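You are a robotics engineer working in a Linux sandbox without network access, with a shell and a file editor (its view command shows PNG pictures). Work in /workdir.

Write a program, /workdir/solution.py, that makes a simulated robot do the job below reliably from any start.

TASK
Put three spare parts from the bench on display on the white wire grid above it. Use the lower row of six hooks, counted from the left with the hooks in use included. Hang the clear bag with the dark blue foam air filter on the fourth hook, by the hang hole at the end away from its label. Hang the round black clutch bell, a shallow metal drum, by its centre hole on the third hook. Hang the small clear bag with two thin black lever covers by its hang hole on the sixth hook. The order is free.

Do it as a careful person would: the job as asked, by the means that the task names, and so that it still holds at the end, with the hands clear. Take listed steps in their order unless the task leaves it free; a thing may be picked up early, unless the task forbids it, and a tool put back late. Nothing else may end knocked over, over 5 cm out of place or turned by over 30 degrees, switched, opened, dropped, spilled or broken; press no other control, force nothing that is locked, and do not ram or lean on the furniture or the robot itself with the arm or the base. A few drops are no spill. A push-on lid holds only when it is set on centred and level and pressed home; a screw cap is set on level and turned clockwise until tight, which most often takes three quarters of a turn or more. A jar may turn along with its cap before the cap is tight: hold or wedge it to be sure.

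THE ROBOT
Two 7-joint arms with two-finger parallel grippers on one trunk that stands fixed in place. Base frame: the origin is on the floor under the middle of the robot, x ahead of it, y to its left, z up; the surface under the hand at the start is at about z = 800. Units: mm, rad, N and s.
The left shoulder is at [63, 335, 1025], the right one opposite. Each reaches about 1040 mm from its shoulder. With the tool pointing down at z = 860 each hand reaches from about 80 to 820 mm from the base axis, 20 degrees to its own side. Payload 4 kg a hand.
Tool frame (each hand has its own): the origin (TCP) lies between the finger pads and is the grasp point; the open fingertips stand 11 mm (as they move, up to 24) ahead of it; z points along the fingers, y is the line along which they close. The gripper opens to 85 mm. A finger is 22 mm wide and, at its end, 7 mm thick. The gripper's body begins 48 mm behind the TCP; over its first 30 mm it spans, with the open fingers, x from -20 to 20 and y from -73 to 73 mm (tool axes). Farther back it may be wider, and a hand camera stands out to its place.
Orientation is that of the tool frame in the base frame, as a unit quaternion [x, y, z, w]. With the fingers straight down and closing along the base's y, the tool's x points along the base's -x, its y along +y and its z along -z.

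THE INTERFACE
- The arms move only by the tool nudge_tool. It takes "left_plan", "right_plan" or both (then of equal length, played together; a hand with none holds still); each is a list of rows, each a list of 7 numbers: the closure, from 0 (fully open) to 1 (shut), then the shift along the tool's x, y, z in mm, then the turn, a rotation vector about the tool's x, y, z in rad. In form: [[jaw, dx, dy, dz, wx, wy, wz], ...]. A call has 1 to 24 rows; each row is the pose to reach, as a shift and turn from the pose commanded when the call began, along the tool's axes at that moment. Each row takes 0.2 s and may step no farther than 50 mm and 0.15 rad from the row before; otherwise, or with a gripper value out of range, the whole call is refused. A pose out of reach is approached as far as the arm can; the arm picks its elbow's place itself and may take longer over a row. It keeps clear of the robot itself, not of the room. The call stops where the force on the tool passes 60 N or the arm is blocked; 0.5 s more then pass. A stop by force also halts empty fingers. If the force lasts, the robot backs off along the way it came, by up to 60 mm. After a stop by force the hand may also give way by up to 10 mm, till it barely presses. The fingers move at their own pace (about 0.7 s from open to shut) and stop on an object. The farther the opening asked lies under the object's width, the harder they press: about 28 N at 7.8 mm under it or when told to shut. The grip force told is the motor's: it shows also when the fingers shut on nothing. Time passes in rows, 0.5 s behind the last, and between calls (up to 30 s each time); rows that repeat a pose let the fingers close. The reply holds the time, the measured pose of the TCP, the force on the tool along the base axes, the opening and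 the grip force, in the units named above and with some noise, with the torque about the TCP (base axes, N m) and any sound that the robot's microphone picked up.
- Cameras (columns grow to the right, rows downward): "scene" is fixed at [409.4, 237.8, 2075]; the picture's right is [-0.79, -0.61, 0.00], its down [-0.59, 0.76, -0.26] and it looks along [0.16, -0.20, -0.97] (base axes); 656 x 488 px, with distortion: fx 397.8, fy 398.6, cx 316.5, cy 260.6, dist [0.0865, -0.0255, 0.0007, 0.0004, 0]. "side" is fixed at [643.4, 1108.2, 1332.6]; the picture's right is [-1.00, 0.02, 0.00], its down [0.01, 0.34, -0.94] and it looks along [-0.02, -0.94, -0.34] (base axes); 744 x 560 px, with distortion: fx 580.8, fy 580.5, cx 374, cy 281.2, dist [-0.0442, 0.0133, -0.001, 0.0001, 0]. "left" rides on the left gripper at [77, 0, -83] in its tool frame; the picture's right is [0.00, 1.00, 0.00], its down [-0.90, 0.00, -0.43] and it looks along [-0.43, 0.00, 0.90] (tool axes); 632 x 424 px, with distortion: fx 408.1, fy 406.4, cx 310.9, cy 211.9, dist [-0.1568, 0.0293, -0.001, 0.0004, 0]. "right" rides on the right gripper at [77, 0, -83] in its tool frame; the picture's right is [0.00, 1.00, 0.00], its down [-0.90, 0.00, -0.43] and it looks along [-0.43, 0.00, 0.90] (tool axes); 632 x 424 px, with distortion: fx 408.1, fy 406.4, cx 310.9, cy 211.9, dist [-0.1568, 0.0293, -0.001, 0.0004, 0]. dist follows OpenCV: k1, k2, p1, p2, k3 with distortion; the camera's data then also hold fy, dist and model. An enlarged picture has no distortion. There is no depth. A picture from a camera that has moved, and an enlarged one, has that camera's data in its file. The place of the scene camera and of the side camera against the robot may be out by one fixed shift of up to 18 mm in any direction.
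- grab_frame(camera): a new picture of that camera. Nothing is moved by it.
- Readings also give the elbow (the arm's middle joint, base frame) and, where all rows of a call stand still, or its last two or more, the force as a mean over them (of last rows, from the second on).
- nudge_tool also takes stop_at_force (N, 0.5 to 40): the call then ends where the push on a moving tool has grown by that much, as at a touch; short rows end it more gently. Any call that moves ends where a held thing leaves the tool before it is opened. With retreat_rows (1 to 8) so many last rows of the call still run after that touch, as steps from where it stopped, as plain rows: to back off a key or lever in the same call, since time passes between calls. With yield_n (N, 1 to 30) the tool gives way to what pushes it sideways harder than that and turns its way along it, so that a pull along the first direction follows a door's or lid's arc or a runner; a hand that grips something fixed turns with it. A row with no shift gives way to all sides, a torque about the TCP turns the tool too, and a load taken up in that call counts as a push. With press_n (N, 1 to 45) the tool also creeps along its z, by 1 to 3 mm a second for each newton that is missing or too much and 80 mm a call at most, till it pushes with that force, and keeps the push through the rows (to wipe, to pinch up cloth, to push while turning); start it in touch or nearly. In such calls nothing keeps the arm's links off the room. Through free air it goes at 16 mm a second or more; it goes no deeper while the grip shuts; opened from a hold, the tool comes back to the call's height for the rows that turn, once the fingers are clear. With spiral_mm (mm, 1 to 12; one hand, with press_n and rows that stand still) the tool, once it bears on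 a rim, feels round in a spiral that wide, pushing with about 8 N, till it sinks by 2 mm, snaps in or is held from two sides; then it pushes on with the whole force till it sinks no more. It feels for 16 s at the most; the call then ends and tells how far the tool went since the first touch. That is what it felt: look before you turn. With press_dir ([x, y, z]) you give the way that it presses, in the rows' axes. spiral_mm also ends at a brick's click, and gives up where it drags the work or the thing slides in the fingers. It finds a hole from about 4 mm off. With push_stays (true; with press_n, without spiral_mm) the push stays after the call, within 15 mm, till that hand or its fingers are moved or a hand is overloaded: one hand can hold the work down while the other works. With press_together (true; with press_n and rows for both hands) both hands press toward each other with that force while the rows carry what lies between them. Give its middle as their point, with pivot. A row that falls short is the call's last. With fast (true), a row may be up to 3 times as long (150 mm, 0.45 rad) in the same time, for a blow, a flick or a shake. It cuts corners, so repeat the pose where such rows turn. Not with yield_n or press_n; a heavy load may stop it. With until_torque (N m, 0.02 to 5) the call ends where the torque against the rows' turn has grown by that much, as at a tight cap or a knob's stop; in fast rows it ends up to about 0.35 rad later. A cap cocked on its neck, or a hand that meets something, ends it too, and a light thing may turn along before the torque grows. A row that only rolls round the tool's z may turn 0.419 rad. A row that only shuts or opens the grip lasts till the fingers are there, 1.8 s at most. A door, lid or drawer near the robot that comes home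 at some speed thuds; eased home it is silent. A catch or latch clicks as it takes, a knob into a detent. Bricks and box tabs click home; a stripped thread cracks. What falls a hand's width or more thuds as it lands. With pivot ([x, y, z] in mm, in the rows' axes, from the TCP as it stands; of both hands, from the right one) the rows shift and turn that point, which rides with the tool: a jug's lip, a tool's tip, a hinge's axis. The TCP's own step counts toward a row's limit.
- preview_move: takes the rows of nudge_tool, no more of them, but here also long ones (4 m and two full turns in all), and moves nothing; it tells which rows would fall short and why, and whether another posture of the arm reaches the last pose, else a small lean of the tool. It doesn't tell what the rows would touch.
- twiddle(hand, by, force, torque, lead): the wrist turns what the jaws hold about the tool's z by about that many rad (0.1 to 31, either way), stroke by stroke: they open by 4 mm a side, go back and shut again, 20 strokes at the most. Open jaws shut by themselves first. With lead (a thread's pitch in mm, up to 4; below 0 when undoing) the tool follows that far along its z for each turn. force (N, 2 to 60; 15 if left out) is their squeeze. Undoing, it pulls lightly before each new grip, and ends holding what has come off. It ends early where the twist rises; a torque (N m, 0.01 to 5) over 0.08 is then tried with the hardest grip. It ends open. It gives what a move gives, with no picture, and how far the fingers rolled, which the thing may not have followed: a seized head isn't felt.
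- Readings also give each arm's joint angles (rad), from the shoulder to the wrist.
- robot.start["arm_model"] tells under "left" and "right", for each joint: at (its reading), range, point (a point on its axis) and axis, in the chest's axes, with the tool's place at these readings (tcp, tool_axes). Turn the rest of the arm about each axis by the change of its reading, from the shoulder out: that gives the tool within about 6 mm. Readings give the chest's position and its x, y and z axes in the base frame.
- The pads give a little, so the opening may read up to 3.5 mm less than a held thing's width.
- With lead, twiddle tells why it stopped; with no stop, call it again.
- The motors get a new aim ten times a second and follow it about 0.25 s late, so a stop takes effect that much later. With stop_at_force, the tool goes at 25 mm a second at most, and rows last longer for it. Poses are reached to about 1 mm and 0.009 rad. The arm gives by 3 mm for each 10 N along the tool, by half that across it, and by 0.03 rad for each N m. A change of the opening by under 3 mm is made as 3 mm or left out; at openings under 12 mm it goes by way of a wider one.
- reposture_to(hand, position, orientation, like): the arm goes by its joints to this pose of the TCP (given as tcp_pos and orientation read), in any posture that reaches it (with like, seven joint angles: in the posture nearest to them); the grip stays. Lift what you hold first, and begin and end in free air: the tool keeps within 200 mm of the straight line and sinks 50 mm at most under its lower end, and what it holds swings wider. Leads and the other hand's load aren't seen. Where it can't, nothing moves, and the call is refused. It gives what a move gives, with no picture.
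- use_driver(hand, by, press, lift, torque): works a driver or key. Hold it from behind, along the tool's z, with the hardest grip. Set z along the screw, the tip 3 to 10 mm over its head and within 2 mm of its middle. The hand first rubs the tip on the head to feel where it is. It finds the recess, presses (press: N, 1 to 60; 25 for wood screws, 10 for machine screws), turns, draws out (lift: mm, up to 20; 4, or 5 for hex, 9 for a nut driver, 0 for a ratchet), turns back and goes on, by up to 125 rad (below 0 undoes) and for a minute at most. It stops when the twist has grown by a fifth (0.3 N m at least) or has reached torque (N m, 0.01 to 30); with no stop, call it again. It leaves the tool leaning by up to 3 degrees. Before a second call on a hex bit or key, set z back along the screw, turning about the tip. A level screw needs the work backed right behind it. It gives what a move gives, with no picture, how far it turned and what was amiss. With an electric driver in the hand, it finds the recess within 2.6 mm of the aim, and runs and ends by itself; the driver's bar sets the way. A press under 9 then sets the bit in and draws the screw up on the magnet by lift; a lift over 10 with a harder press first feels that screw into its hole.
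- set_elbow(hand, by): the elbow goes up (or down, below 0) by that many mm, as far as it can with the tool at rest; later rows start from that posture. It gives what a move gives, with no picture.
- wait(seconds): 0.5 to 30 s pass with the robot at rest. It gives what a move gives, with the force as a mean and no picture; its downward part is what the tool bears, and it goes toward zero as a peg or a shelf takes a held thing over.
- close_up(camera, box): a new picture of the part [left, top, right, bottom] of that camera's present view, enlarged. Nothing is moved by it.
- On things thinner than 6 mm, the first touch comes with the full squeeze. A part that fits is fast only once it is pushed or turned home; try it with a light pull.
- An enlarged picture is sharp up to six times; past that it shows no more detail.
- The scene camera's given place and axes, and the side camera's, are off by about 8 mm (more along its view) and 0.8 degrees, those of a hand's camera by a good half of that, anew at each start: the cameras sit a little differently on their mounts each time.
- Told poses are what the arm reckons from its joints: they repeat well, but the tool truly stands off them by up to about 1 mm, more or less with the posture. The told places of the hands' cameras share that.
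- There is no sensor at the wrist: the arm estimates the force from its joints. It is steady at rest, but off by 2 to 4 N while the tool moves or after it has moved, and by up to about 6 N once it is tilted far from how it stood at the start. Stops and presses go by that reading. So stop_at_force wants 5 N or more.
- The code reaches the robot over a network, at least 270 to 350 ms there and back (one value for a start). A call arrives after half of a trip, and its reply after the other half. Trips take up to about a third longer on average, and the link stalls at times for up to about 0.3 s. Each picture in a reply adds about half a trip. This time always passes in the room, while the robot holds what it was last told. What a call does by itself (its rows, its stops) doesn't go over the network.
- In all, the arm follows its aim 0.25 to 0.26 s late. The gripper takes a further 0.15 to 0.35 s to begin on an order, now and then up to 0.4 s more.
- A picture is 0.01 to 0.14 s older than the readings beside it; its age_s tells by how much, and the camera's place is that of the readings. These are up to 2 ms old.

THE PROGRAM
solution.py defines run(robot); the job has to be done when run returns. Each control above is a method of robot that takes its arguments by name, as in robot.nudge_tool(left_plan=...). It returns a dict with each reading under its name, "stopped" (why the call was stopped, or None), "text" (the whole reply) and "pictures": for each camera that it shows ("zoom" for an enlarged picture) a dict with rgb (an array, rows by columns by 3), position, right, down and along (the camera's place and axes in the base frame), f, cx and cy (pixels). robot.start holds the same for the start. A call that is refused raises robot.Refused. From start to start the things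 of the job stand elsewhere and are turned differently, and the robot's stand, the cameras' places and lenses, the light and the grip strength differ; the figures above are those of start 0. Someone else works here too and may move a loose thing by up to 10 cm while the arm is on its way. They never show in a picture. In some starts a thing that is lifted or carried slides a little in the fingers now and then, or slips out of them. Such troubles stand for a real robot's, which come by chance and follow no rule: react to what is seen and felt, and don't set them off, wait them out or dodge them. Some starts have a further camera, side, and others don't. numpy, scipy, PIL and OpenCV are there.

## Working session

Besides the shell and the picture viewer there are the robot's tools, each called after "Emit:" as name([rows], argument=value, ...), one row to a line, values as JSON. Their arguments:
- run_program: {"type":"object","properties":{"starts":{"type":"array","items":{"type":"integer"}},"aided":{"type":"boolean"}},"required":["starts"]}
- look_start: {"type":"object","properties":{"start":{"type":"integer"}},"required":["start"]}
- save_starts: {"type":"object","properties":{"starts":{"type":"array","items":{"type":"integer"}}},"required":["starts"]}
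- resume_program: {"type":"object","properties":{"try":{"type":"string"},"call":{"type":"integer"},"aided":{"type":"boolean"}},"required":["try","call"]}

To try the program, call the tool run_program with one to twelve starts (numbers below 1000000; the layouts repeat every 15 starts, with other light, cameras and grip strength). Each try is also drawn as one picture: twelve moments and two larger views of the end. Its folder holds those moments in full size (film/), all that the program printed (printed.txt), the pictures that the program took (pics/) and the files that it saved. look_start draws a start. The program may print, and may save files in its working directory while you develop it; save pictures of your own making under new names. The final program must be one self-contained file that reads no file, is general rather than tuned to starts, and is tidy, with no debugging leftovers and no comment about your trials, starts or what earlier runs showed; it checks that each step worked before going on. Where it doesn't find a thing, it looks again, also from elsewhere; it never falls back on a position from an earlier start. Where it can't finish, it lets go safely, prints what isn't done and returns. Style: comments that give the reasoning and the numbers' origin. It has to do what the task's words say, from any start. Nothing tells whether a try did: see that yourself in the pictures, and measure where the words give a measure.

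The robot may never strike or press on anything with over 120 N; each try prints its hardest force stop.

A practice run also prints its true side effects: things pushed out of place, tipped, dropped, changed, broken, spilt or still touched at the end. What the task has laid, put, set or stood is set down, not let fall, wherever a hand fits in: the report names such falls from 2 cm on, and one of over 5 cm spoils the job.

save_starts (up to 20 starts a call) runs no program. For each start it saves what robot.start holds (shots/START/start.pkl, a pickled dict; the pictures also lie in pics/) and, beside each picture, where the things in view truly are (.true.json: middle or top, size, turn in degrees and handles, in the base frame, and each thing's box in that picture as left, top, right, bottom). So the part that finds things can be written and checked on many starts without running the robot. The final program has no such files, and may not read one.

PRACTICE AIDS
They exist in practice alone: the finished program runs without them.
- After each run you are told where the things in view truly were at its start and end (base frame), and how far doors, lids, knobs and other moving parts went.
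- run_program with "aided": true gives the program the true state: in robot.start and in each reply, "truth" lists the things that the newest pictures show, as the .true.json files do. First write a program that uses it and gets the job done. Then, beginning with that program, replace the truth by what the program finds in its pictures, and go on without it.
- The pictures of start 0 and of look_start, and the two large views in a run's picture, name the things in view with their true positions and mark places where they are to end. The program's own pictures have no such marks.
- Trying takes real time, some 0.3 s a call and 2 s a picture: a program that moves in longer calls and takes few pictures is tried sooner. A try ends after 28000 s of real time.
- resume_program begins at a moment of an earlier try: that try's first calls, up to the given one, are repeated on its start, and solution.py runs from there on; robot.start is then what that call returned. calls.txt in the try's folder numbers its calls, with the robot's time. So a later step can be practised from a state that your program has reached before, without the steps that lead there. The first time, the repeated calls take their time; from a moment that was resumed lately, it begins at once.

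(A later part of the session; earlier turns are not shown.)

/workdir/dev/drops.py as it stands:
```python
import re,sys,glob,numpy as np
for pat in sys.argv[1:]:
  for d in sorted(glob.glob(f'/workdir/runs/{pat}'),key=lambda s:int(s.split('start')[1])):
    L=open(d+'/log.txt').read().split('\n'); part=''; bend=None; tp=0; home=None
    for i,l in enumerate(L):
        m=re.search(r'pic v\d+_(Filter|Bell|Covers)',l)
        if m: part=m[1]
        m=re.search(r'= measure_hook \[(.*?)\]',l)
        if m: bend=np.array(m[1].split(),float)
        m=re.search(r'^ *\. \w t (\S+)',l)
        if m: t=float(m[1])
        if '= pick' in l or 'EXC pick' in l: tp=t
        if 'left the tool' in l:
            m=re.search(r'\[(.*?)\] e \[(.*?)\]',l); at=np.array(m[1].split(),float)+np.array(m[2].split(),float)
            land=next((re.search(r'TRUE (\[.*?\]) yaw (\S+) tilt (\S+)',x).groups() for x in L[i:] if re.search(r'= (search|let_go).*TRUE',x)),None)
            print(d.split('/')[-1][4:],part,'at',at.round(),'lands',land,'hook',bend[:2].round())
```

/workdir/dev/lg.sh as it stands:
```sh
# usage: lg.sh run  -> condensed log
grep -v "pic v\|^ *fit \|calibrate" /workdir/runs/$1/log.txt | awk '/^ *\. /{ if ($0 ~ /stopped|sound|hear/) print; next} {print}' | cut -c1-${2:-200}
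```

Emit:
run_program(starts=[105,112,207,209,27,201,205,212,213,214], aided=true)

```text
start 105: the program ran to its end; ended at 370 s after 176 calls; force stops 0; side effects: none; picture: runs/030_start105/film.png
truly, at the start (base frame, mm): air filter pack middle [546.0, 310.0, 808.0], turned -90.0 degrees; fourth lower bench hook top [980.0, 75.0, 1130.0], turned -90.0 degrees; clutch bell middle [331.0, 458.0, 812.0], turned 50.0 degrees; third lower bench hook top [980.0, 225.0, 1130.0], turned -90.0 degrees; lever cover pack middle [322.0, -79.0, 808.0], turned -111.0 degrees; sixth lower bench hook top [980.0, -225.0, 1130.0], turned -90.0 degrees
truly, at the end (base frame, mm): air filter pack middle [965.0, 75.0, 1027.0], turned -90.0 degrees; fourth lower bench hook top [980.0, 75.0, 1130.0], turned -90.0 degrees; clutch bell middle [962.0, 225.0, 1123.0], turned 90.0 degrees; third lower bench hook top [980.0, 225.0, 1130.0], turned -90.0 degrees; lever cover pack middle [965.0, -225.0, 1065.0], turned -90.0 degrees; sixth lower bench hook top [980.0, -225.0, 1130.0], turned -90.0 degrees; front brake pad pack middle [557.0, 457.0, 805.0], turned -87.0 degrees; bearing pack middle [549.0, 609.0, 806.0], turned -93.0 degrees; indicator bulb middle [650.0, -476.0, 832.0], turned -180.0 degrees; indicator bulb middle [650.0, -511.0, 832.0], turned -180.0 degrees; blackened bulb middle [650.0, -546.0, 832.0], turned -180.0 degrees; bulb rack middle [650.0, -530.0, 812.0], turned 180.0 degrees; stock slip pad middle [525.0, 780.0, 804.0], turned -87.0 degrees
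truly, parts that move: plugs drawer slides from 0 (shut) to 330 (open) mm: 0 at the start, 0 to 0 on the way, 0 at the end; sundries drawer slides from 0 (shut) to 330 (open) mm: 0 at the start, 0 to 0 on the way, 0 at the end; degreaser spray bottle trigger turns from 0 (shut) to 20 (open) degrees: -0 at the start, -0 to -0 on the way, -0 at the end; tester power switch turns from -12 (shut) to 12 (open) degrees: -12 at the start, -12 to -12 on the way, -12 at the end; test button slides from 0 (shut) to 4 (open) mm: -0 at the start, -0 to -0 on the way, -0 at the end
the bag with the air filter: seen hanging on hook 4
the clutch bell: seen hanging on hook 3
the bag of lever covers: seen hanging on hook 6

start 112: the program ran to its end; ended at 728 s after 371 calls; force stops 0; side effects: none; picture: runs/030_start112/film.png
truly, at the start (base frame, mm): air filter pack middle [532.0, 310.0, 808.0], turned -90.0 degrees; fourth lower bench hook top [980.0, 75.0, 1130.0], turned -90.0 degrees; clutch bell middle [340.0, 463.0, 812.0], turned 45.0 degrees; third lower bench hook top [980.0, 225.0, 1130.0], turned -90.0 degrees; lever cover pack middle [350.0, -64.0, 808.0], turned -52.0 degrees; sixth lower bench hook top [980.0, -225.0, 1130.0], turned -90.0 degrees
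truly, at the end (base frame, mm): air filter pack middle [964.0, 75.0, 1027.0], turned -90.0 degrees; fourth lower bench hook top [980.0, 75.0, 1130.0], turned -90.0 degrees; clutch bell middle [962.0, 225.0, 1123.0], turned 90.0 degrees; third lower bench hook top [980.0, 225.0, 1130.0], turned -90.0 degrees; lever cover pack middle [795.0, 25.0, 813.0], turned 27.0 degrees; sixth lower bench hook top [980.0, -225.0, 1130.0], turned -90.0 degrees; front brake pad pack middle [543.0, 456.0, 805.0], turned -87.0 degrees; bearing pack middle [535.0, 609.0, 806.0], turned -93.0 degrees; indicator bulb middle [650.0, -476.0, 832.0], turned 180.0 degrees; indicator bulb middle [650.0, -511.0, 832.0], turned 180.0 degrees; blackened bulb middle [650.0, -546.0, 832.0], turned 180.0 degrees; bulb rack middle [650.0, -530.0, 812.0], turned 180.0 degrees; stock slip pad middle [511.0, 780.0, 804.0], turned -87.0 degrees
truly, parts that move: plugs drawer slides from 0 (shut) to 330 (open) mm: 0 at the start, 0 to 0 on the way, 0 at the end; sundries drawer slides from 0 (shut) to 330 (open) mm: 0 at the start, 0 to 0 on the way, 0 at the end; degreaser spray bottle trigger turns from 0 (shut) to 20 (open) degrees: -0 at the start, -0 to -0 on the way, -0 at the end; tester power switch turns from -12 (shut) to 12 (open) degrees: -12 at the start, -12 to -12 on the way, -12 at the end; test button slides from 0 (shut) to 4 (open) mm: -0 at the start, -0 to -0 on the way, -0 at the end
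the bag with the air filter: it was not in the fingers
the bag with the air filter: seen hanging on hook 4
the clutch bell: seen hanging on hook 3
the bag of lever covers: it did not get to the grid
the bag of lever covers: it lies out of reach
the bag of lever covers: it lies out of reach
the bag of lever covers: it lies out of reach
the bag of lever covers: it lies out of reach
the bag of lever covers: it lies out of reach
the bag of lever covers: it lies out of reach
the bag of lever covers: it lies out of reach
the bag of lever covers: it lies out of reach
the bag of lever covers: it lies out of reach
the bag of lever covers: it lies out of reach
the bag of lever covers: it lies out of reach
the bag of lever covers: it lies out of reach
the bag of lever covers: it lies out of reach
the bag of lever covers: it lies out of reach
the bag of lever covers: it kept getting away
the bag of lever covers: it lies out of reach
the bag of lever covers: it lies out of reach
the bag of lever covers: it lies out of reach
the bag of lever covers: it lies out of reach
the bag of lever covers: it lies out of reach
the bag of lever covers: it lies out of reach
the bag of lever covers: it lies out of reach
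the bag of lever covers: it lies out of reach
the bag of lever covers: it lies out of reach
the bag of lever covers: it lies out of reach
the bag of lever covers: it lies out of reach
the bag of lever covers: it lies out of reach
the bag of lever covers: it lies out of reach
the bag of lever covers: it lies out of reach
the bag of lever covers: it lies out of reach
the bag of lever covers: it kept getting away
NOT DONE: the bag of lever covers is not on hook 6

start 207: the program ran to its end; ended at 387 s after 184 calls; force stops 0; side effects: none; picture: runs/030_start207/film.png
truly, at the start (base frame, mm): air filter pack middle [531.0, 360.0, 808.0], turned -90.0 degrees; fourth lower bench hook top [980.0, 125.0, 1130.0], turned -90.0 degrees; clutch bell middle [379.0, 152.0, 812.0], turned -83.0 degrees; third lower bench hook top [980.0, 275.0, 1130.0], turned -90.0 degrees; lever cover pack middle [436.0, -46.0, 808.0], turned -15.0 degrees; sixth lower bench hook top [980.0, -175.0, 1130.0], turned -90.0 degrees
truly, at the end (base frame, mm): air filter pack middle [964.0, 125.0, 1027.0], turned -90.0 degrees; fourth lower bench hook top [980.0, 125.0, 1130.0], turned -90.0 degrees; clutch bell middle [961.0, 274.0, 1123.0], turned -90.0 degrees; third lower bench hook top [980.0, 275.0, 1130.0], turned -90.0 degrees; lever cover pack middle [965.0, -175.0, 1065.0], turned -90.0 degrees; sixth lower bench hook top [980.0, -175.0, 1130.0], turned -90.0 degrees; front brake pad pack middle [542.0, 506.0, 805.0], turned -87.0 degrees; bearing pack middle [534.0, 659.0, 806.0], turned -93.0 degrees; blackened bulb middle [650.0, -496.0, 832.0], turned 180.0 degrees; indicator bulb middle [650.0, -461.0, 832.0], turned 180.0 degrees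; indicator bulb middle [650.0, -426.0, 832.0], turned 180.0 degrees; bulb rack middle [650.0, -480.0, 812.0], turned 180.0 degrees; 743 drive belt pack middle [572.0, 211.0, 811.0], turned -83.0 degrees
truly, parts that move: plugs drawer slides from 0 (shut) to 330 (open) mm: 0 at the start, 0 to 0 on the way, 0 at the end; sundries drawer slides from 0 (shut) to 330 (open) mm: 0 at the start, 0 to 0 on the way, 0 at the end; tester power switch turns from -12 (shut) to 12 (open) degrees: -12 at the start, -12 to -12 on the way, -12 at the end; degreaser spray bottle trigger turns from 0 (shut) to 20 (open) degrees: -0 at the start, -0 to -0 on the way, -0 at the end; test button slides from 0 (shut) to 4 (open) mm: -0 at the start, -0 to -0 on the way, -0 at the end; brakes drawer slides from 0 (shut) to 330 (open) mm: 0 at the start, 0 to 0 on the way, 0 at the end
the bag with the air filter: it no longer lay under the hand
the bag with the air filter: seen hanging on hook 4
the clutch bell: seen hanging on hook 3
the bag of lever covers: seen hanging on hook 6

start 209: the program ran to its end; ended at 519 s after 236 calls; force stops 0; side effects: none; picture: runs/030_start209/film.png
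truly, at the start (base frame, mm): air filter pack middle [523.0, 310.0, 808.0], turned -90.0 degrees; fourth lower bench hook top [980.0, 75.0, 1130.0], turned -90.0 degrees; clutch bell middle [308.0, 345.0, 812.0], turned -110.0 degrees; third lower bench hook top [980.0, 225.0, 1130.0], turned -90.0 degrees; lever cover pack middle [434.0, -38.0, 808.0], turned 109.0 degrees; sixth lower bench hook top [980.0, -225.0, 1130.0], turned -90.0 degrees
truly, at the end (base frame, mm): air filter pack middle [965.0, 75.0, 1027.0], turned -90.0 degrees; fourth lower bench hook top [980.0, 75.0, 1130.0], turned -90.0 degrees; clutch bell middle [961.0, 225.0, 1123.0], turned -90.0 degrees; third lower bench hook top [980.0, 225.0, 1130.0], turned -90.0 degrees; lever cover pack middle [965.0, -225.0, 1065.0], turned -90.0 degrees; sixth lower bench hook top [980.0, -225.0, 1130.0], turned -90.0 degrees; front brake pad pack middle [534.0, 456.0, 805.0], turned -87.0 degrees; bearing pack middle [526.0, 609.0, 806.0], turned -93.0 degrees; indicator bulb middle [650.0, -476.0, 832.0], turned 180.0 degrees; indicator bulb middle [650.0, -511.0, 832.0], turned 180.0 degrees; blackened bulb middle [650.0, -546.0, 832.0], turned 180.0 degrees; bulb rack middle [650.0, -530.0, 812.0], turned 180.0 degrees; stock slip pad middle [502.0, 780.0, 804.0], turned -87.0 degrees
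truly, parts that move: plugs drawer slides from 0 (shut) to 330 (open) mm: 0 at the start, 0 to 0 on the way, 0 at the end; sundries drawer slides from 0 (shut) to 330 (open) mm: 0 at the start, 0 to 0 on the way, 0 at the end; degreaser spray bottle trigger turns from 0 (shut) to 20 (open) degrees: -0 at the start, -0 to -0 on the way, -0 at the end; tester power switch turns from -12 (shut) to 12 (open) degrees: -12 at the start, -12 to -12 on the way, -12 at the end; test button slides from 0 (shut) to 4 (open) mm: -0 at the start, -0 to -0 on the way, -0 at the end; brakes drawer slides from 0 (shut) to 330 (open) mm: 0 at the start, 0 to 0 on the way, 0 at the end
the bag with the air filter: seen hanging on hook 4
the clutch bell: it was not in the fingers
the clutch bell: seen hanging on hook 3
the bag of lever covers: it was not in the fingers
the bag of lever covers: it was not in the fingers
the bag of lever covers: seen hanging on hook 6

start 27: the program ran to its end; ended at 359 s after 178 calls; force stops 0; side effects: none; picture: runs/030_start27/film.png
truly, at the start (base frame, mm): air filter pack middle [531.0, 360.0, 808.0], turned -90.0 degrees; fourth lower bench hook top [980.0, 125.0, 1130.0], turned -90.0 degrees; clutch bell middle [379.0, 152.0, 812.0], turned -83.0 degrees; third lower bench hook top [980.0, 275.0, 1130.0], turned -90.0 degrees; lever cover pack middle [436.0, -46.0, 808.0], turned -15.0 degrees; sixth lower bench hook top [980.0, -175.0, 1130.0], turned -90.0 degrees
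truly, at the end (base frame, mm): air filter pack middle [965.0, 125.0, 1027.0], turned -90.0 degrees; fourth lower bench hook top [980.0, 125.0, 1130.0], turned -90.0 degrees; clutch bell middle [962.0, 274.0, 1123.0], turned -90.0 degrees; third lower bench hook top [980.0, 275.0, 1130.0], turned -90.0 degrees; lever cover pack middle [965.0, -175.0, 1065.0], turned -90.0 degrees; sixth lower bench hook top [980.0, -175.0, 1130.0], turned -90.0 degrees; front brake pad pack middle [542.0, 506.0, 805.0], turned -87.0 degrees; bearing pack middle [534.0, 659.0, 806.0], turned -93.0 degrees; blackened bulb middle [650.0, -496.0, 832.0], turned 180.0 degrees; indicator bulb middle [650.0, -461.0, 832.0], turned 180.0 degrees; indicator bulb middle [650.0, -426.0, 832.0], turned 180.0 degrees; bulb rack middle [650.0, -480.0, 812.0], turned 180.0 degrees; 743 drive belt pack middle [572.0, 211.0, 811.0], turned -83.0 degrees
truly, parts that move: plugs drawer slides from 0 (shut) to 330 (open) mm: 0 at the start, 0 to 0 on the way, 0 at the end; sundries drawer slides from 0 (shut) to 330 (open) mm: 0 at the start, 0 to 0 on the way, 0 at the end; tester power switch turns from -12 (shut) to 12 (open) degrees: -12 at the start, -12 to -12 on the way, -12 at the end; degreaser spray bottle trigger turns from 0 (shut) to 20 (open) degrees: -0 at the start, -0 to -0 on the way, -0 at the end; test button slides from 0 (shut) to 4 (open) mm: -0 at the start, -0 to -0 on the way, -0 at the end
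the bag with the air filter: seen hanging on hook 4
the clutch bell: seen hanging on hook 3
the bag of lever covers: seen hanging on hook 6

start 201: the program ran to its end; ended at 374 s after 173 calls; force stops 0; side effects: none; picture: runs/030_start201/film.png
truly, at the start (base frame, mm): air filter pack middle [623.0, 260.0, 808.0], turned -90.0 degrees; fourth lower bench hook top [1030.0, 25.0, 1130.0], turned -90.0 degrees; clutch bell middle [486.0, 42.0, 812.0], turned -166.0 degrees; third lower bench hook top [1030.0, 175.0, 1130.0], turned -90.0 degrees; lever cover pack middle [421.0, -134.0, 808.0], turned 86.0 degrees; sixth lower bench hook top [1030.0, -275.0, 1130.0], turned -90.0 degrees
truly, at the end (base frame, mm): air filter pack middle [1015.0, 25.0, 1027.0], turned -90.0 degrees; fourth lower bench hook top [1030.0, 25.0, 1130.0], turned -90.0 degrees; clutch bell middle [1010.0, 175.0, 1123.0], turned -90.0 degrees; third lower bench hook top [1030.0, 175.0, 1130.0], turned -90.0 degrees; lever cover pack middle [1015.0, -275.0, 1065.0], turned -90.0 degrees; sixth lower bench hook top [1030.0, -275.0, 1130.0], turned -90.0 degrees; front brake pad pack middle [634.0, 406.0, 805.0], turned -87.0 degrees; indicator bulb middle [700.0, -527.0, 832.0], turned 180.0 degrees; indicator bulb middle [700.0, -562.0, 832.0], turned 180.0 degrees; blackened bulb middle [700.0, -597.0, 832.0], turned 180.0 degrees; bulb rack middle [700.0, -580.0, 812.0], turned 180.0 degrees; sundries drawer middle [493.0, -382.0, 679.0], slid to 0.0 (shut 0.0, open 330.0)
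truly, parts that move: sundries drawer slides from 0 (shut) to 330 (open) mm: 0 at the start, 0 to 0 on the way, 0 at the end; plugs drawer slides from 0 (shut) to 330 (open) mm: 0 at the start, 0 to 0 on the way, 0 at the end; brakes drawer slides from 0 (shut) to 330 (open) mm: 0 at the start, 0 to 0 on the way, 0 at the end; degreaser spray bottle trigger turns from 0 (shut) to 20 (open) degrees: -0 at the start, -0 to -0 on the way, -0 at the end; tester power switch turns from -12 (shut) to 12 (open) degrees: -12 at the start, -12 to -12 on the way, -12 at the end; test button slides from 0 (shut) to 4 (open) mm: -0 at the start, -0 to -0 on the way, -0 at the end
the bag with the air filter: seen hanging on hook 4
the clutch bell: seen hanging on hook 3
the bag of lever covers: seen hanging on hook 6

start 205: the program ran to its end; ended at 554 s after 253 calls; force stops 0; side effects: lever covers was dropped, not set down; picture: runs/030_start205/film.png
truly, at the start (base frame, mm): air filter pack middle [521.0, 260.0, 808.0], turned -90.0 degrees; fourth lower bench hook top [980.0, 25.0, 1130.0], turned -90.0 degrees; clutch bell middle [329.0, 297.0, 812.0], turned -92.0 degrees; third lower bench hook top [980.0, 175.0, 1130.0], turned -90.0 degrees; lever cover pack middle [297.0, -284.0, 808.0], turned -13.0 degrees; sixth lower bench hook top [980.0, -275.0, 1130.0], turned -90.0 degrees; 743 drive belt pack middle [562.0, 111.0, 811.0], turned -83.0 degrees
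truly, at the end (base frame, mm): air filter pack middle [964.0, 25.0, 1027.0], turned -90.0 degrees; fourth lower bench hook top [980.0, 25.0, 1130.0], turned -90.0 degrees; clutch bell middle [962.0, 174.0, 1123.0], turned -90.0 degrees; third lower bench hook top [980.0, 175.0, 1130.0], turned -90.0 degrees; lever cover pack middle [964.0, -275.0, 1065.0], turned -90.0 degrees; sixth lower bench hook top [980.0, -275.0, 1130.0], turned -90.0 degrees; bearing pack middle [524.0, 559.0, 806.0], turned -93.0 degrees; front brake pad pack middle [532.0, 406.0, 805.0], turned -87.0 degrees; indicator bulb middle [650.0, -526.0, 832.0], turned 180.0 degrees; indicator bulb middle [650.0, -561.0, 832.0], turned 180.0 degrees; blackened bulb middle [650.0, -596.0, 832.0], turned 180.0 degrees; stock slip pad middle [500.0, 730.0, 804.0], turned -87.0 degrees; bulb rack middle [650.0, -580.0, 812.0], turned 180.0 degrees
truly, parts that move: sundries drawer slides from 0 (shut) to 330 (open) mm: 0 at the start, 0 to 0 on the way, 0 at the end; plugs drawer slides from 0 (shut) to 330 (open) mm: 0 at the start, 0 to 0 on the way, 0 at the end; brakes drawer slides from 0 (shut) to 330 (open) mm: 0 at the start, 0 to 0 on the way, 0 at the end; degreaser spray bottle trigger turns from 0 (shut) to 20 (open) degrees: -0 at the start, -0 to -0 on the way, -0 at the end; tester power switch turns from -12 (shut) to 12 (open) degrees: -12 at the start, -12 to -12 on the way, -12 at the end; test button slides from 0 (shut) to 4 (open) mm: -0 at the start, -0 to -0 on the way, -0 at the end
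the bag with the air filter: it no longer lay under the hand
the bag with the air filter: seen hanging on hook 4
the clutch bell: seen hanging on hook 3
the bag of lever covers: it did not get to the grid
the bag of lever covers: it has to be fetched back first
the bag of lever covers: it slid toward the fingertips
the bag of lever covers: seen hanging on hook 6

start 212: the program ran to its end; ended at 365 s after 177 calls; force stops 0; side effects: none; picture: runs/030_start212/film.png
truly, at the start (base frame, mm): air filter pack middle [625.0, 360.0, 808.0], turned -90.0 degrees; fourth lower bench hook top [1030.0, 125.0, 1130.0], turned -90.0 degrees; clutch bell middle [401.0, 407.0, 812.0], turned -115.0 degrees; third lower bench hook top [1030.0, 275.0, 1130.0], turned -90.0 degrees; lever cover pack middle [371.0, 181.0, 808.0], turned -10.0 degrees; sixth lower bench hook top [1030.0, -175.0, 1130.0], turned -90.0 degrees
truly, at the end (base frame, mm): air filter pack middle [1016.0, 125.0, 1027.0], turned -90.0 degrees; fourth lower bench hook top [1030.0, 125.0, 1130.0], turned -90.0 degrees; clutch bell middle [1012.0, 275.0, 1123.0], turned -89.0 degrees; third lower bench hook top [1030.0, 275.0, 1130.0], turned -90.0 degrees; lever cover pack middle [1015.0, -175.0, 1065.0], turned -90.0 degrees; sixth lower bench hook top [1030.0, -175.0, 1130.0], turned -90.0 degrees; front brake pad pack middle [636.0, 506.0, 805.0], turned -87.0 degrees; blackened bulb middle [700.0, -497.0, 832.0], turned 180.0 degrees; indicator bulb middle [700.0, -462.0, 832.0], turned 180.0 degrees; indicator bulb middle [700.0, -427.0, 832.0], turned 180.0 degrees; bearing pack middle [628.0, 659.0, 806.0], turned -93.0 degrees; bulb rack middle [700.0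, -480.0, 812.0], turned 180.0 degrees
truly, parts that move: plugs drawer slides from 0 (shut) to 330 (open) mm: 0 at the start, 0 to 0 on the way, 0 at the end; sundries drawer slides from 0 (shut) to 330 (open) mm: 0 at the start, 0 to 0 on the way, 0 at the end; tester power switch turns from -12 (shut) to 12 (open) degrees: -12 at the start, -12 to -12 on the way, -12 at the end; degreaser spray bottle trigger turns from 0 (shut) to 20 (open) degrees: -0 at the start, -0 to -0 on the way, -0 at the end; test button slides from 0 (shut) to 4 (open) mm: -0 at the start, -0 to -0 on the way, -0 at the end; brakes drawer slides from 0 (shut) to 330 (open) mm: 0 at the start, 0 to 0 on the way, 0 at the end
the bag with the air filter: seen hanging on hook 4
the clutch bell: seen hanging on hook 3
the bag of lever covers: seen hanging on hook 6

start 213: the program ran to its end; ended at 378 s after 177 calls; force stops 0; side effects: none; picture: runs/030_start213/film.png
truly, at the start (base frame, mm): air filter pack middle [624.0, 269.0, 808.0], turned 93.0 degrees; fourth lower bench hook top [980.0, 25.0, 1130.0], turned -90.0 degrees; clutch bell middle [305.0, 363.0, 812.0], turned 163.0 degrees; third lower bench hook top [980.0, 175.0, 1130.0], turned -90.0 degrees; lever cover pack middle [383.0, 54.0, 808.0], turned -81.0 degrees; sixth lower bench hook top [980.0, -275.0, 1130.0], turned -90.0 degrees
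truly, at the end (base frame, mm): air filter pack middle [966.0, 25.0, 1027.0], turned -90.0 degrees; fourth lower bench hook top [980.0, 25.0, 1130.0], turned -90.0 degrees; clutch bell middle [961.0, 175.0, 1123.0], turned 90.0 degrees; third lower bench hook top [980.0, 175.0, 1130.0], turned -90.0 degrees; lever cover pack middle [964.0, -275.0, 1065.0], turned -90.0 degrees; sixth lower bench hook top [980.0, -275.0, 1130.0], turned -90.0 degrees; bearing pack middle [578.0, 559.0, 806.0], turned -93.0 degrees; front brake pad pack middle [586.0, 406.0, 805.0], turned -87.0 degrees; indicator bulb middle [650.0, -526.0, 832.0], turned 180.0 degrees; indicator bulb middle [650.0, -561.0, 832.0], turned 180.0 degrees; blackened bulb middle [650.0, -596.0, 832.0], turned 180.0 degrees; bulb rack middle [650.0, -580.0, 812.0], turned 180.0 degrees; stock slip pad middle [554.0, 730.0, 804.0], turned -87.0 degrees
truly, parts that move: sundries drawer slides from 0 (shut) to 330 (open) mm: 0 at the start, 0 to 0 on the way, 0 at the end; plugs drawer slides from 0 (shut) to 330 (open) mm: 0 at the start, 0 to 0 on the way, 0 at the end; brakes drawer slides from 0 (shut) to 330 (open) mm: 0 at the start, 0 to 0 on the way, 0 at the end; degreaser spray bottle trigger turns from 0 (shut) to 20 (open) degrees: -0 at the start, -0 to -0 on the way, -0 at the end; tester power switch turns from -12 (shut) to 12 (open) degrees: -12 at the start, -12 to -12 on the way, -12 at the end; test button slides from 0 (shut) to 4 (open) mm: -0 at the start, -0 to -0 on the way, -0 at the end
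the bag with the air filter: seen hanging on hook 4
the clutch bell: seen hanging on hook 3
the bag of lever covers: seen hanging on hook 6

start 214: the program ran to its end; ended at 414 s after 205 calls; force stops 0; side effects: none; picture: runs/030_start214/film.png
truly, at the start (base frame, mm): air filter pack middle [517.0, 310.0, 808.0], turned -90.0 degrees; fourth lower bench hook top [980.0, 75.0, 1130.0], turned -90.0 degrees; clutch bell middle [293.0, 363.0, 812.0], turned 15.0 degrees; third lower bench hook top [980.0, 225.0, 1130.0], turned -90.0 degrees; lever cover pack middle [383.0, -109.0, 808.0], turned -11.0 degrees; sixth lower bench hook top [980.0, -225.0, 1130.0], turned -90.0 degrees; 743 drive belt pack middle [558.0, 161.0, 811.0], turned -83.0 degrees
truly, at the end (base frame, mm): air filter pack middle [969.0, 74.0, 1027.0], turned -84.0 degrees; fourth lower bench hook top [980.0, 75.0, 1130.0], turned -90.0 degrees; clutch bell middle [962.0, 225.0, 1123.0], turned 90.0 degrees; third lower bench hook top [980.0, 225.0, 1130.0], turned -90.0 degrees; lever cover pack middle [964.0, -225.0, 1065.0], turned -90.0 degrees; sixth lower bench hook top [980.0, -225.0, 1130.0], turned -90.0 degrees; front brake pad pack middle [528.0, 456.0, 805.0], turned -87.0 degrees; indicator bulb middle [650.0, -476.0, 832.0], turned 180.0 degrees; indicator bulb middle [650.0, -511.0, 832.0], turned 180.0 degrees; blackened bulb middle [650.0, -546.0, 832.0], turned 180.0 degrees; bulb rack middle [650.0, -530.0, 812.0], turned 180.0 degrees
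truly, parts that move: plugs drawer slides from 0 (shut) to 330 (open) mm: 0 at the start, 0 to 0 on the way, 0 at the end; sundries drawer slides from 0 (shut) to 330 (open) mm: 0 at the start, 0 to 0 on the way, 0 at the end; tester power switch turns from -12 (shut) to 12 (open) degrees: -12 at the start, -12 to -12 on the way, -12 at the end; degreaser spray bottle trigger turns from 0 (shut) to 20 (open) degrees: -0 at the start, -0 to -0 on the way, -0 at the end; test button slides from 0 (shut) to 4 (open) mm: -0 at the start, -0 to -0 on the way, -0 at the end
the bag with the air filter: it was not in the fingers
the bag with the air filter: it no longer lay under the hand
the bag with the air filter: seen hanging on hook 4
the clutch bell: seen hanging on hook 3
the bag of lever covers: seen hanging on hook 6
```

```bash
cd /workdir; python3 dev/stats.py '030_*'; python3 dev/drops.py '030_*'; grep -n "Covers" runs/030_start112/log.txt | head -3; sh dev/lg.sh 030_start112 220 | awk '/measure_hook/{n++} n>=3' | head -40
```

```text
start27 F h0.76 s0.85 q0.32 F4 [-27.9 13.8][-27.8 16.8] 0.2/12  | B h0.93 s0.92 q0.38 F5 [ 4. 15.5] 1.4/21  | C h0.85 s0.91 q0.68 F3 [-0.7 23.4] 0.4/11 
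start105 F h0.92 s0.88 q0.39 F5 [-27.5 13.9][-26.6 20.4] 0.9/12  | B h0.96 s0.92 q0.45 F5 [ 3.6 15.8][ 3. 22.7] 1.0/20  | C h0.89 s0.88 q0.47 F5 [ 0. 23.7][-7.2 25.5] 0.7/12 
start112 F h0.93 s0.97 q0.41 F4 [-27.1 14. ] 0.1/12 DROP[560. 310. 896.] | B h0.97 s0.89 q0.46 F5 [ 3.8 16.7] 1.4/21  | C h0.95,0.95,0.93 s0.95 q0.47 F7 [-0.5 23.5] DROP[ 839. -158. 1087.]
start201 F h0.84 s0.96 q0.47 F7 [-28.6 14.2] 0.4/12  | B h0.95 s0.92 q0.49 F7 [ 2.3 18.5][ 3.7 16.5] 1.7/20  | C h0.74 s0.96 q0.4 F8 [ 0.8 23.5] 0.3/12 
start205 F h0.9 s0.85 q0.45 F4 [-28.  13.9][-33.9 18.5] 0.4/12 moved | B h0.91 s0.98 q0.5 F6 [ 3.6 16.4] 1.8/21  | C h0.92 s0.88 q0.44 F4 [-0.1 23.5][ 0.7 27.2][ 0. 23.5] 0.5/12 DROP[ 771. -176. 1051.] DROP[ 396. -264. 1033.]
start207 F h0.88 s0.93 q0.32 F5 [-27.9 13.8][-31.9 14.5] 1.9/13 moved | B h0.96 s0.89 q0.38 F4 [ 4.6 16.1] 1.8/20  | C h0.87 s0.94 q0.68 F5 [-0.9 23.6][-7.1 25.9] 1.0/12 
start209 F h0.96 s0.95 q0.37 F5 [-28.5 14. ] 0.3/13  | B h0.92 s0.92 q0.43 F10 [ 4.2 17. ] 2.0/21 DROP[303. 346. 895.] | C h0.92 s0.95 q0.48 F9 [-0.5 23.7][-4.3 24.6] 1.0/12 DROP[467. -59. 910.] DROP[459. -57. 905.]
start212 F h0.81 s0.87 q0.35 F6 [-27.4 13.9] 0.6/12  | B h0.97 s0.97 q0.38 F10 [ 2.8 15.3] 1.6/21  | C h0.81 s0.93 q0.63 F11 [ 0. 23.7] 0.2/12 
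start213 F h0.98 s0.9 q0.46 F4 [-27.7 13.6] 0.6/11  | B h0.98 s0.94 q0.49 F5 [ 4.5 16.1] 1.7/21  | C h0.85 s0.8 q0.43 F4 [-0.2 23.8] 0.4/12 
start214 F h0.95 s0.89 q0.38 F5 [-27.5 13.7][-27.1 16.8] 0.3/12 DROP[545. 310. 892.] moved | B h0.98 s0.91 q0.44 F5 [ 3.7 15.5][ 2.5 15.6] 1.1/21  | C h0.92 s0.95 q0.49 F6 [-0.1 23.8] 0.6/12 
start112 Filter at [560. 310. 896.] lands ('[547.0, 317.0, 808.0]', '12.0', '0') hook [930.  74.]
start112 Covers at [ 839. -158. 1087.] lands ('[795.0, 25.0, 813.0]', '117.0', '3') hook [ 930. -227.]
start205 Covers at [ 771. -176. 1051.] lands ('[857.0, -269.0, 811.0]', '175.0', '177') hook [ 930. -275.]
start205 Covers at [ 396. -264. 1033.] lands ('[458.0, -289.0, 808.0]', '138.0', '0') hook [ 930. -275.]
start209 Bell at [303. 346. 895.] lands ('[308.0, 345.0, 812.0]', '-16.0', '0') hook [930. 225.]
start209 Covers at [467. -59. 910.] lands ('[459.0, -56.0, 808.0]', '159.0', '0') hook [ 930. -225.]
start209 Covers at [459. -57. 905.] lands ('[449.0, -75.0, 808.0]', '154.0', '0') hook [ 930. -225.]
start214 Filter at [545. 310. 892.] lands ('[521.0, 310.0, 808.0]', '1.0', '0') hook [930.  74.]
288:  pic v055_Covers_measure_hook
290:  pic v056_Covers_measure_hook
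292:  pic v057_Covers_measure_hook
 = measure_hook [ 930.3 -226.6 1127.9] TRUE [350.0, -64.0, 808.0] yaw 38.0 tilt 0 cpu 1.1
  = spot ([ 644.1 -491.9  824.1][  2.    3.1 -89.7], 0.357) TRUE [350.0, -64.0, 808.0] yaw 38.0 tilt 0 cpu 1.6
  = spot ([352.  -64.9 808.4][-0.3 -0.4 37.4], 0.861) TRUE [350.0, -64.0, 808.0] yaw 38.0 tilt 0 cpu 1.0
 = search [352.  -64.9 808.4][-0.3 -0.4 37.4] TRUE [350.0, -64.0, 808.0] yaw 38.0 tilt 0 cpu 2.6
  = choose_grasp [ 0.   0.  21.4][180.   0.   0.] TRUE [350.0, -64.0, 808.0] yaw 38.0 tilt 0 cpu 0.0
  = spot ([350.7 -64.9 808.8][ 0.5 -1.1 37.4], 0.958) TRUE [350.0, -64.0, 808.0] yaw 38.0 tilt 0 cpu 0.8
 = hover_over [350.7 -64.9 808.8][ 0.   0.  37.4] TRUE [350.0, -64.0, 808.0] yaw 38.0 tilt 0 cpu 0.9
 = choose_grasp [ 0.   0.  21.4][180.   0.   0.] TRUE [350.0, -64.0, 808.0] yaw 38.0 tilt 0 cpu 0.0
  = still_there [350.8 -64.8 807.9][ 0.   0.  37.4] TRUE [350.0, -64.0, 808.0] yaw 38.0 tilt 0 cpu 0.1
  . r t 361.6 [350.8 -64.8 815.3] e [ 0.2  0.3 14. ] F [-0.6, -0.6, 2.9] w 52.4 q 0.04 0.83 -1.10 1.96 0.92 0.96 -0.95 stopped in row 5 (right hand): the force on the tool changed by as much as  
  = still_there [350.7 -64.5 808.1][ 0.   0.  37.4] TRUE [350.0, -64.0, 808.0] yaw 38.0 tilt 0 cpu 0.1
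 = pick [ 0.  -0.  23.2][180.   0.   0.] TRUE [350.0, -65.0, 882.0] yaw 38.0 tilt 0 cpu 0.2
  = look_in_hand None TRUE in hand [-0.5 -0.5 23. ] tilt 0 cpu 0.2
  = see_in_hand [-0.5  0.  23.5] hole [60.1  0.1 23.5] turn [ 0.1  0.  -0. ] TRUE in hand [-0.1 -0.5 23.3] tilt 0
 = carry None TRUE [580.0, -179.0, 907.0] yaw 0.0 tilt 0 cpu 0.4
   . r t 375.7 [ 859.5 -226.6 1086.4] e [-20.8  68.6   0.3] F [-4.4, 1.0, -2.8] w 14.8 q -0.05 0.81 -0.67 1.58 2.48 0.85 -2.24 stopped in row 14 (right hand): the held thing left the tool; the commanded ['heard: thud, th
   EXC thread Trouble('it did not get to the grid')
  EXC hang Trouble('it did not get to the grid')
 = hangs False TRUE [795.0, 25.0, 813.0] yaw 117.0 tilt 3 cpu 0.5
 = let_go None TRUE [795.0, 25.0, 813.0] yaw 117.0 tilt 3 cpu 0.0
 = measure_hook [ 930.2 -228.  1128. ] TRUE [795.0, 25.0, 813.0] yaw 117.0 tilt 3 cpu 1.1
  = spot ([796.4  22.  813.4][ -3.1   3.  116.1], 0.792) TRUE [795.0, 25.0, 813.0] yaw 117.0 tilt 3 cpu 4.3
 = search [796.4  22.  813.4][ -3.1   3.  116.1] TRUE [795.0, 25.0, 813.0] yaw 117.0 tilt 3 cpu 4.3
   EXC choose_grasp Trouble('it lies out of reach')
  EXC hover_over Trouble('it lies out of reach')
 = let_go None TRUE [795.0, 25.0, 813.0] yaw 117.0 tilt 3 cpu 0.0
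  = spot ([796.5  22.  813.9][ -2.8   2.9 116.2], 0.807) TRUE [795.0, 25.0, 813.0] yaw 117.0 tilt 3 cpu 2.9
 = search [796.5  22.  813.9][ -2.8   2.9 116.2] TRUE [795.0, 25.0, 813.0] yaw 117.0 tilt 3 cpu 2.9
   EXC choose_grasp Trouble('it lies out of reach')
  EXC hover_over Trouble('it lies out of reach')
 = let_go None TRUE [795.0, 25.0, 813.0] yaw 117.0 tilt 3 cpu 0.0
  = spot ([796.5  22.  814. ][ -3.1   3.  116.1], 0.837) TRUE [795.0, 25.0, 813.0] yaw 117.0 tilt 3 cpu 5.0
 = search [796.5  22.  814. ][ -3.1   3.  116.1] TRUE [795.0, 25.0, 813.0] yaw 117.0 tilt 3 cpu 5.0
   EXC choose_grasp Trouble('it lies out of reach')
  EXC hover_over Trouble('it lies out of reach')
 = let_go None TRUE [795.0, 25.0, 813.0] yaw 117.0 tilt 3 cpu 0.0
  = spot ([796.5  22.1 813.8][ -2.9   3.  116.1], 0.824) TRUE [795.0, 25.0, 813.0] yaw 117.0 tilt 3 cpu 5.0
 = search [796.5  22.1 813.8][ -2.9   3.  116.1] TRUE [795.0, 25.0, 813.0] yaw 117.0 tilt 3 cpu 5.0
   EXC choose_grasp Trouble('it lies out of reach')
  EXC hover_over Trouble('it lies out of reach')
```

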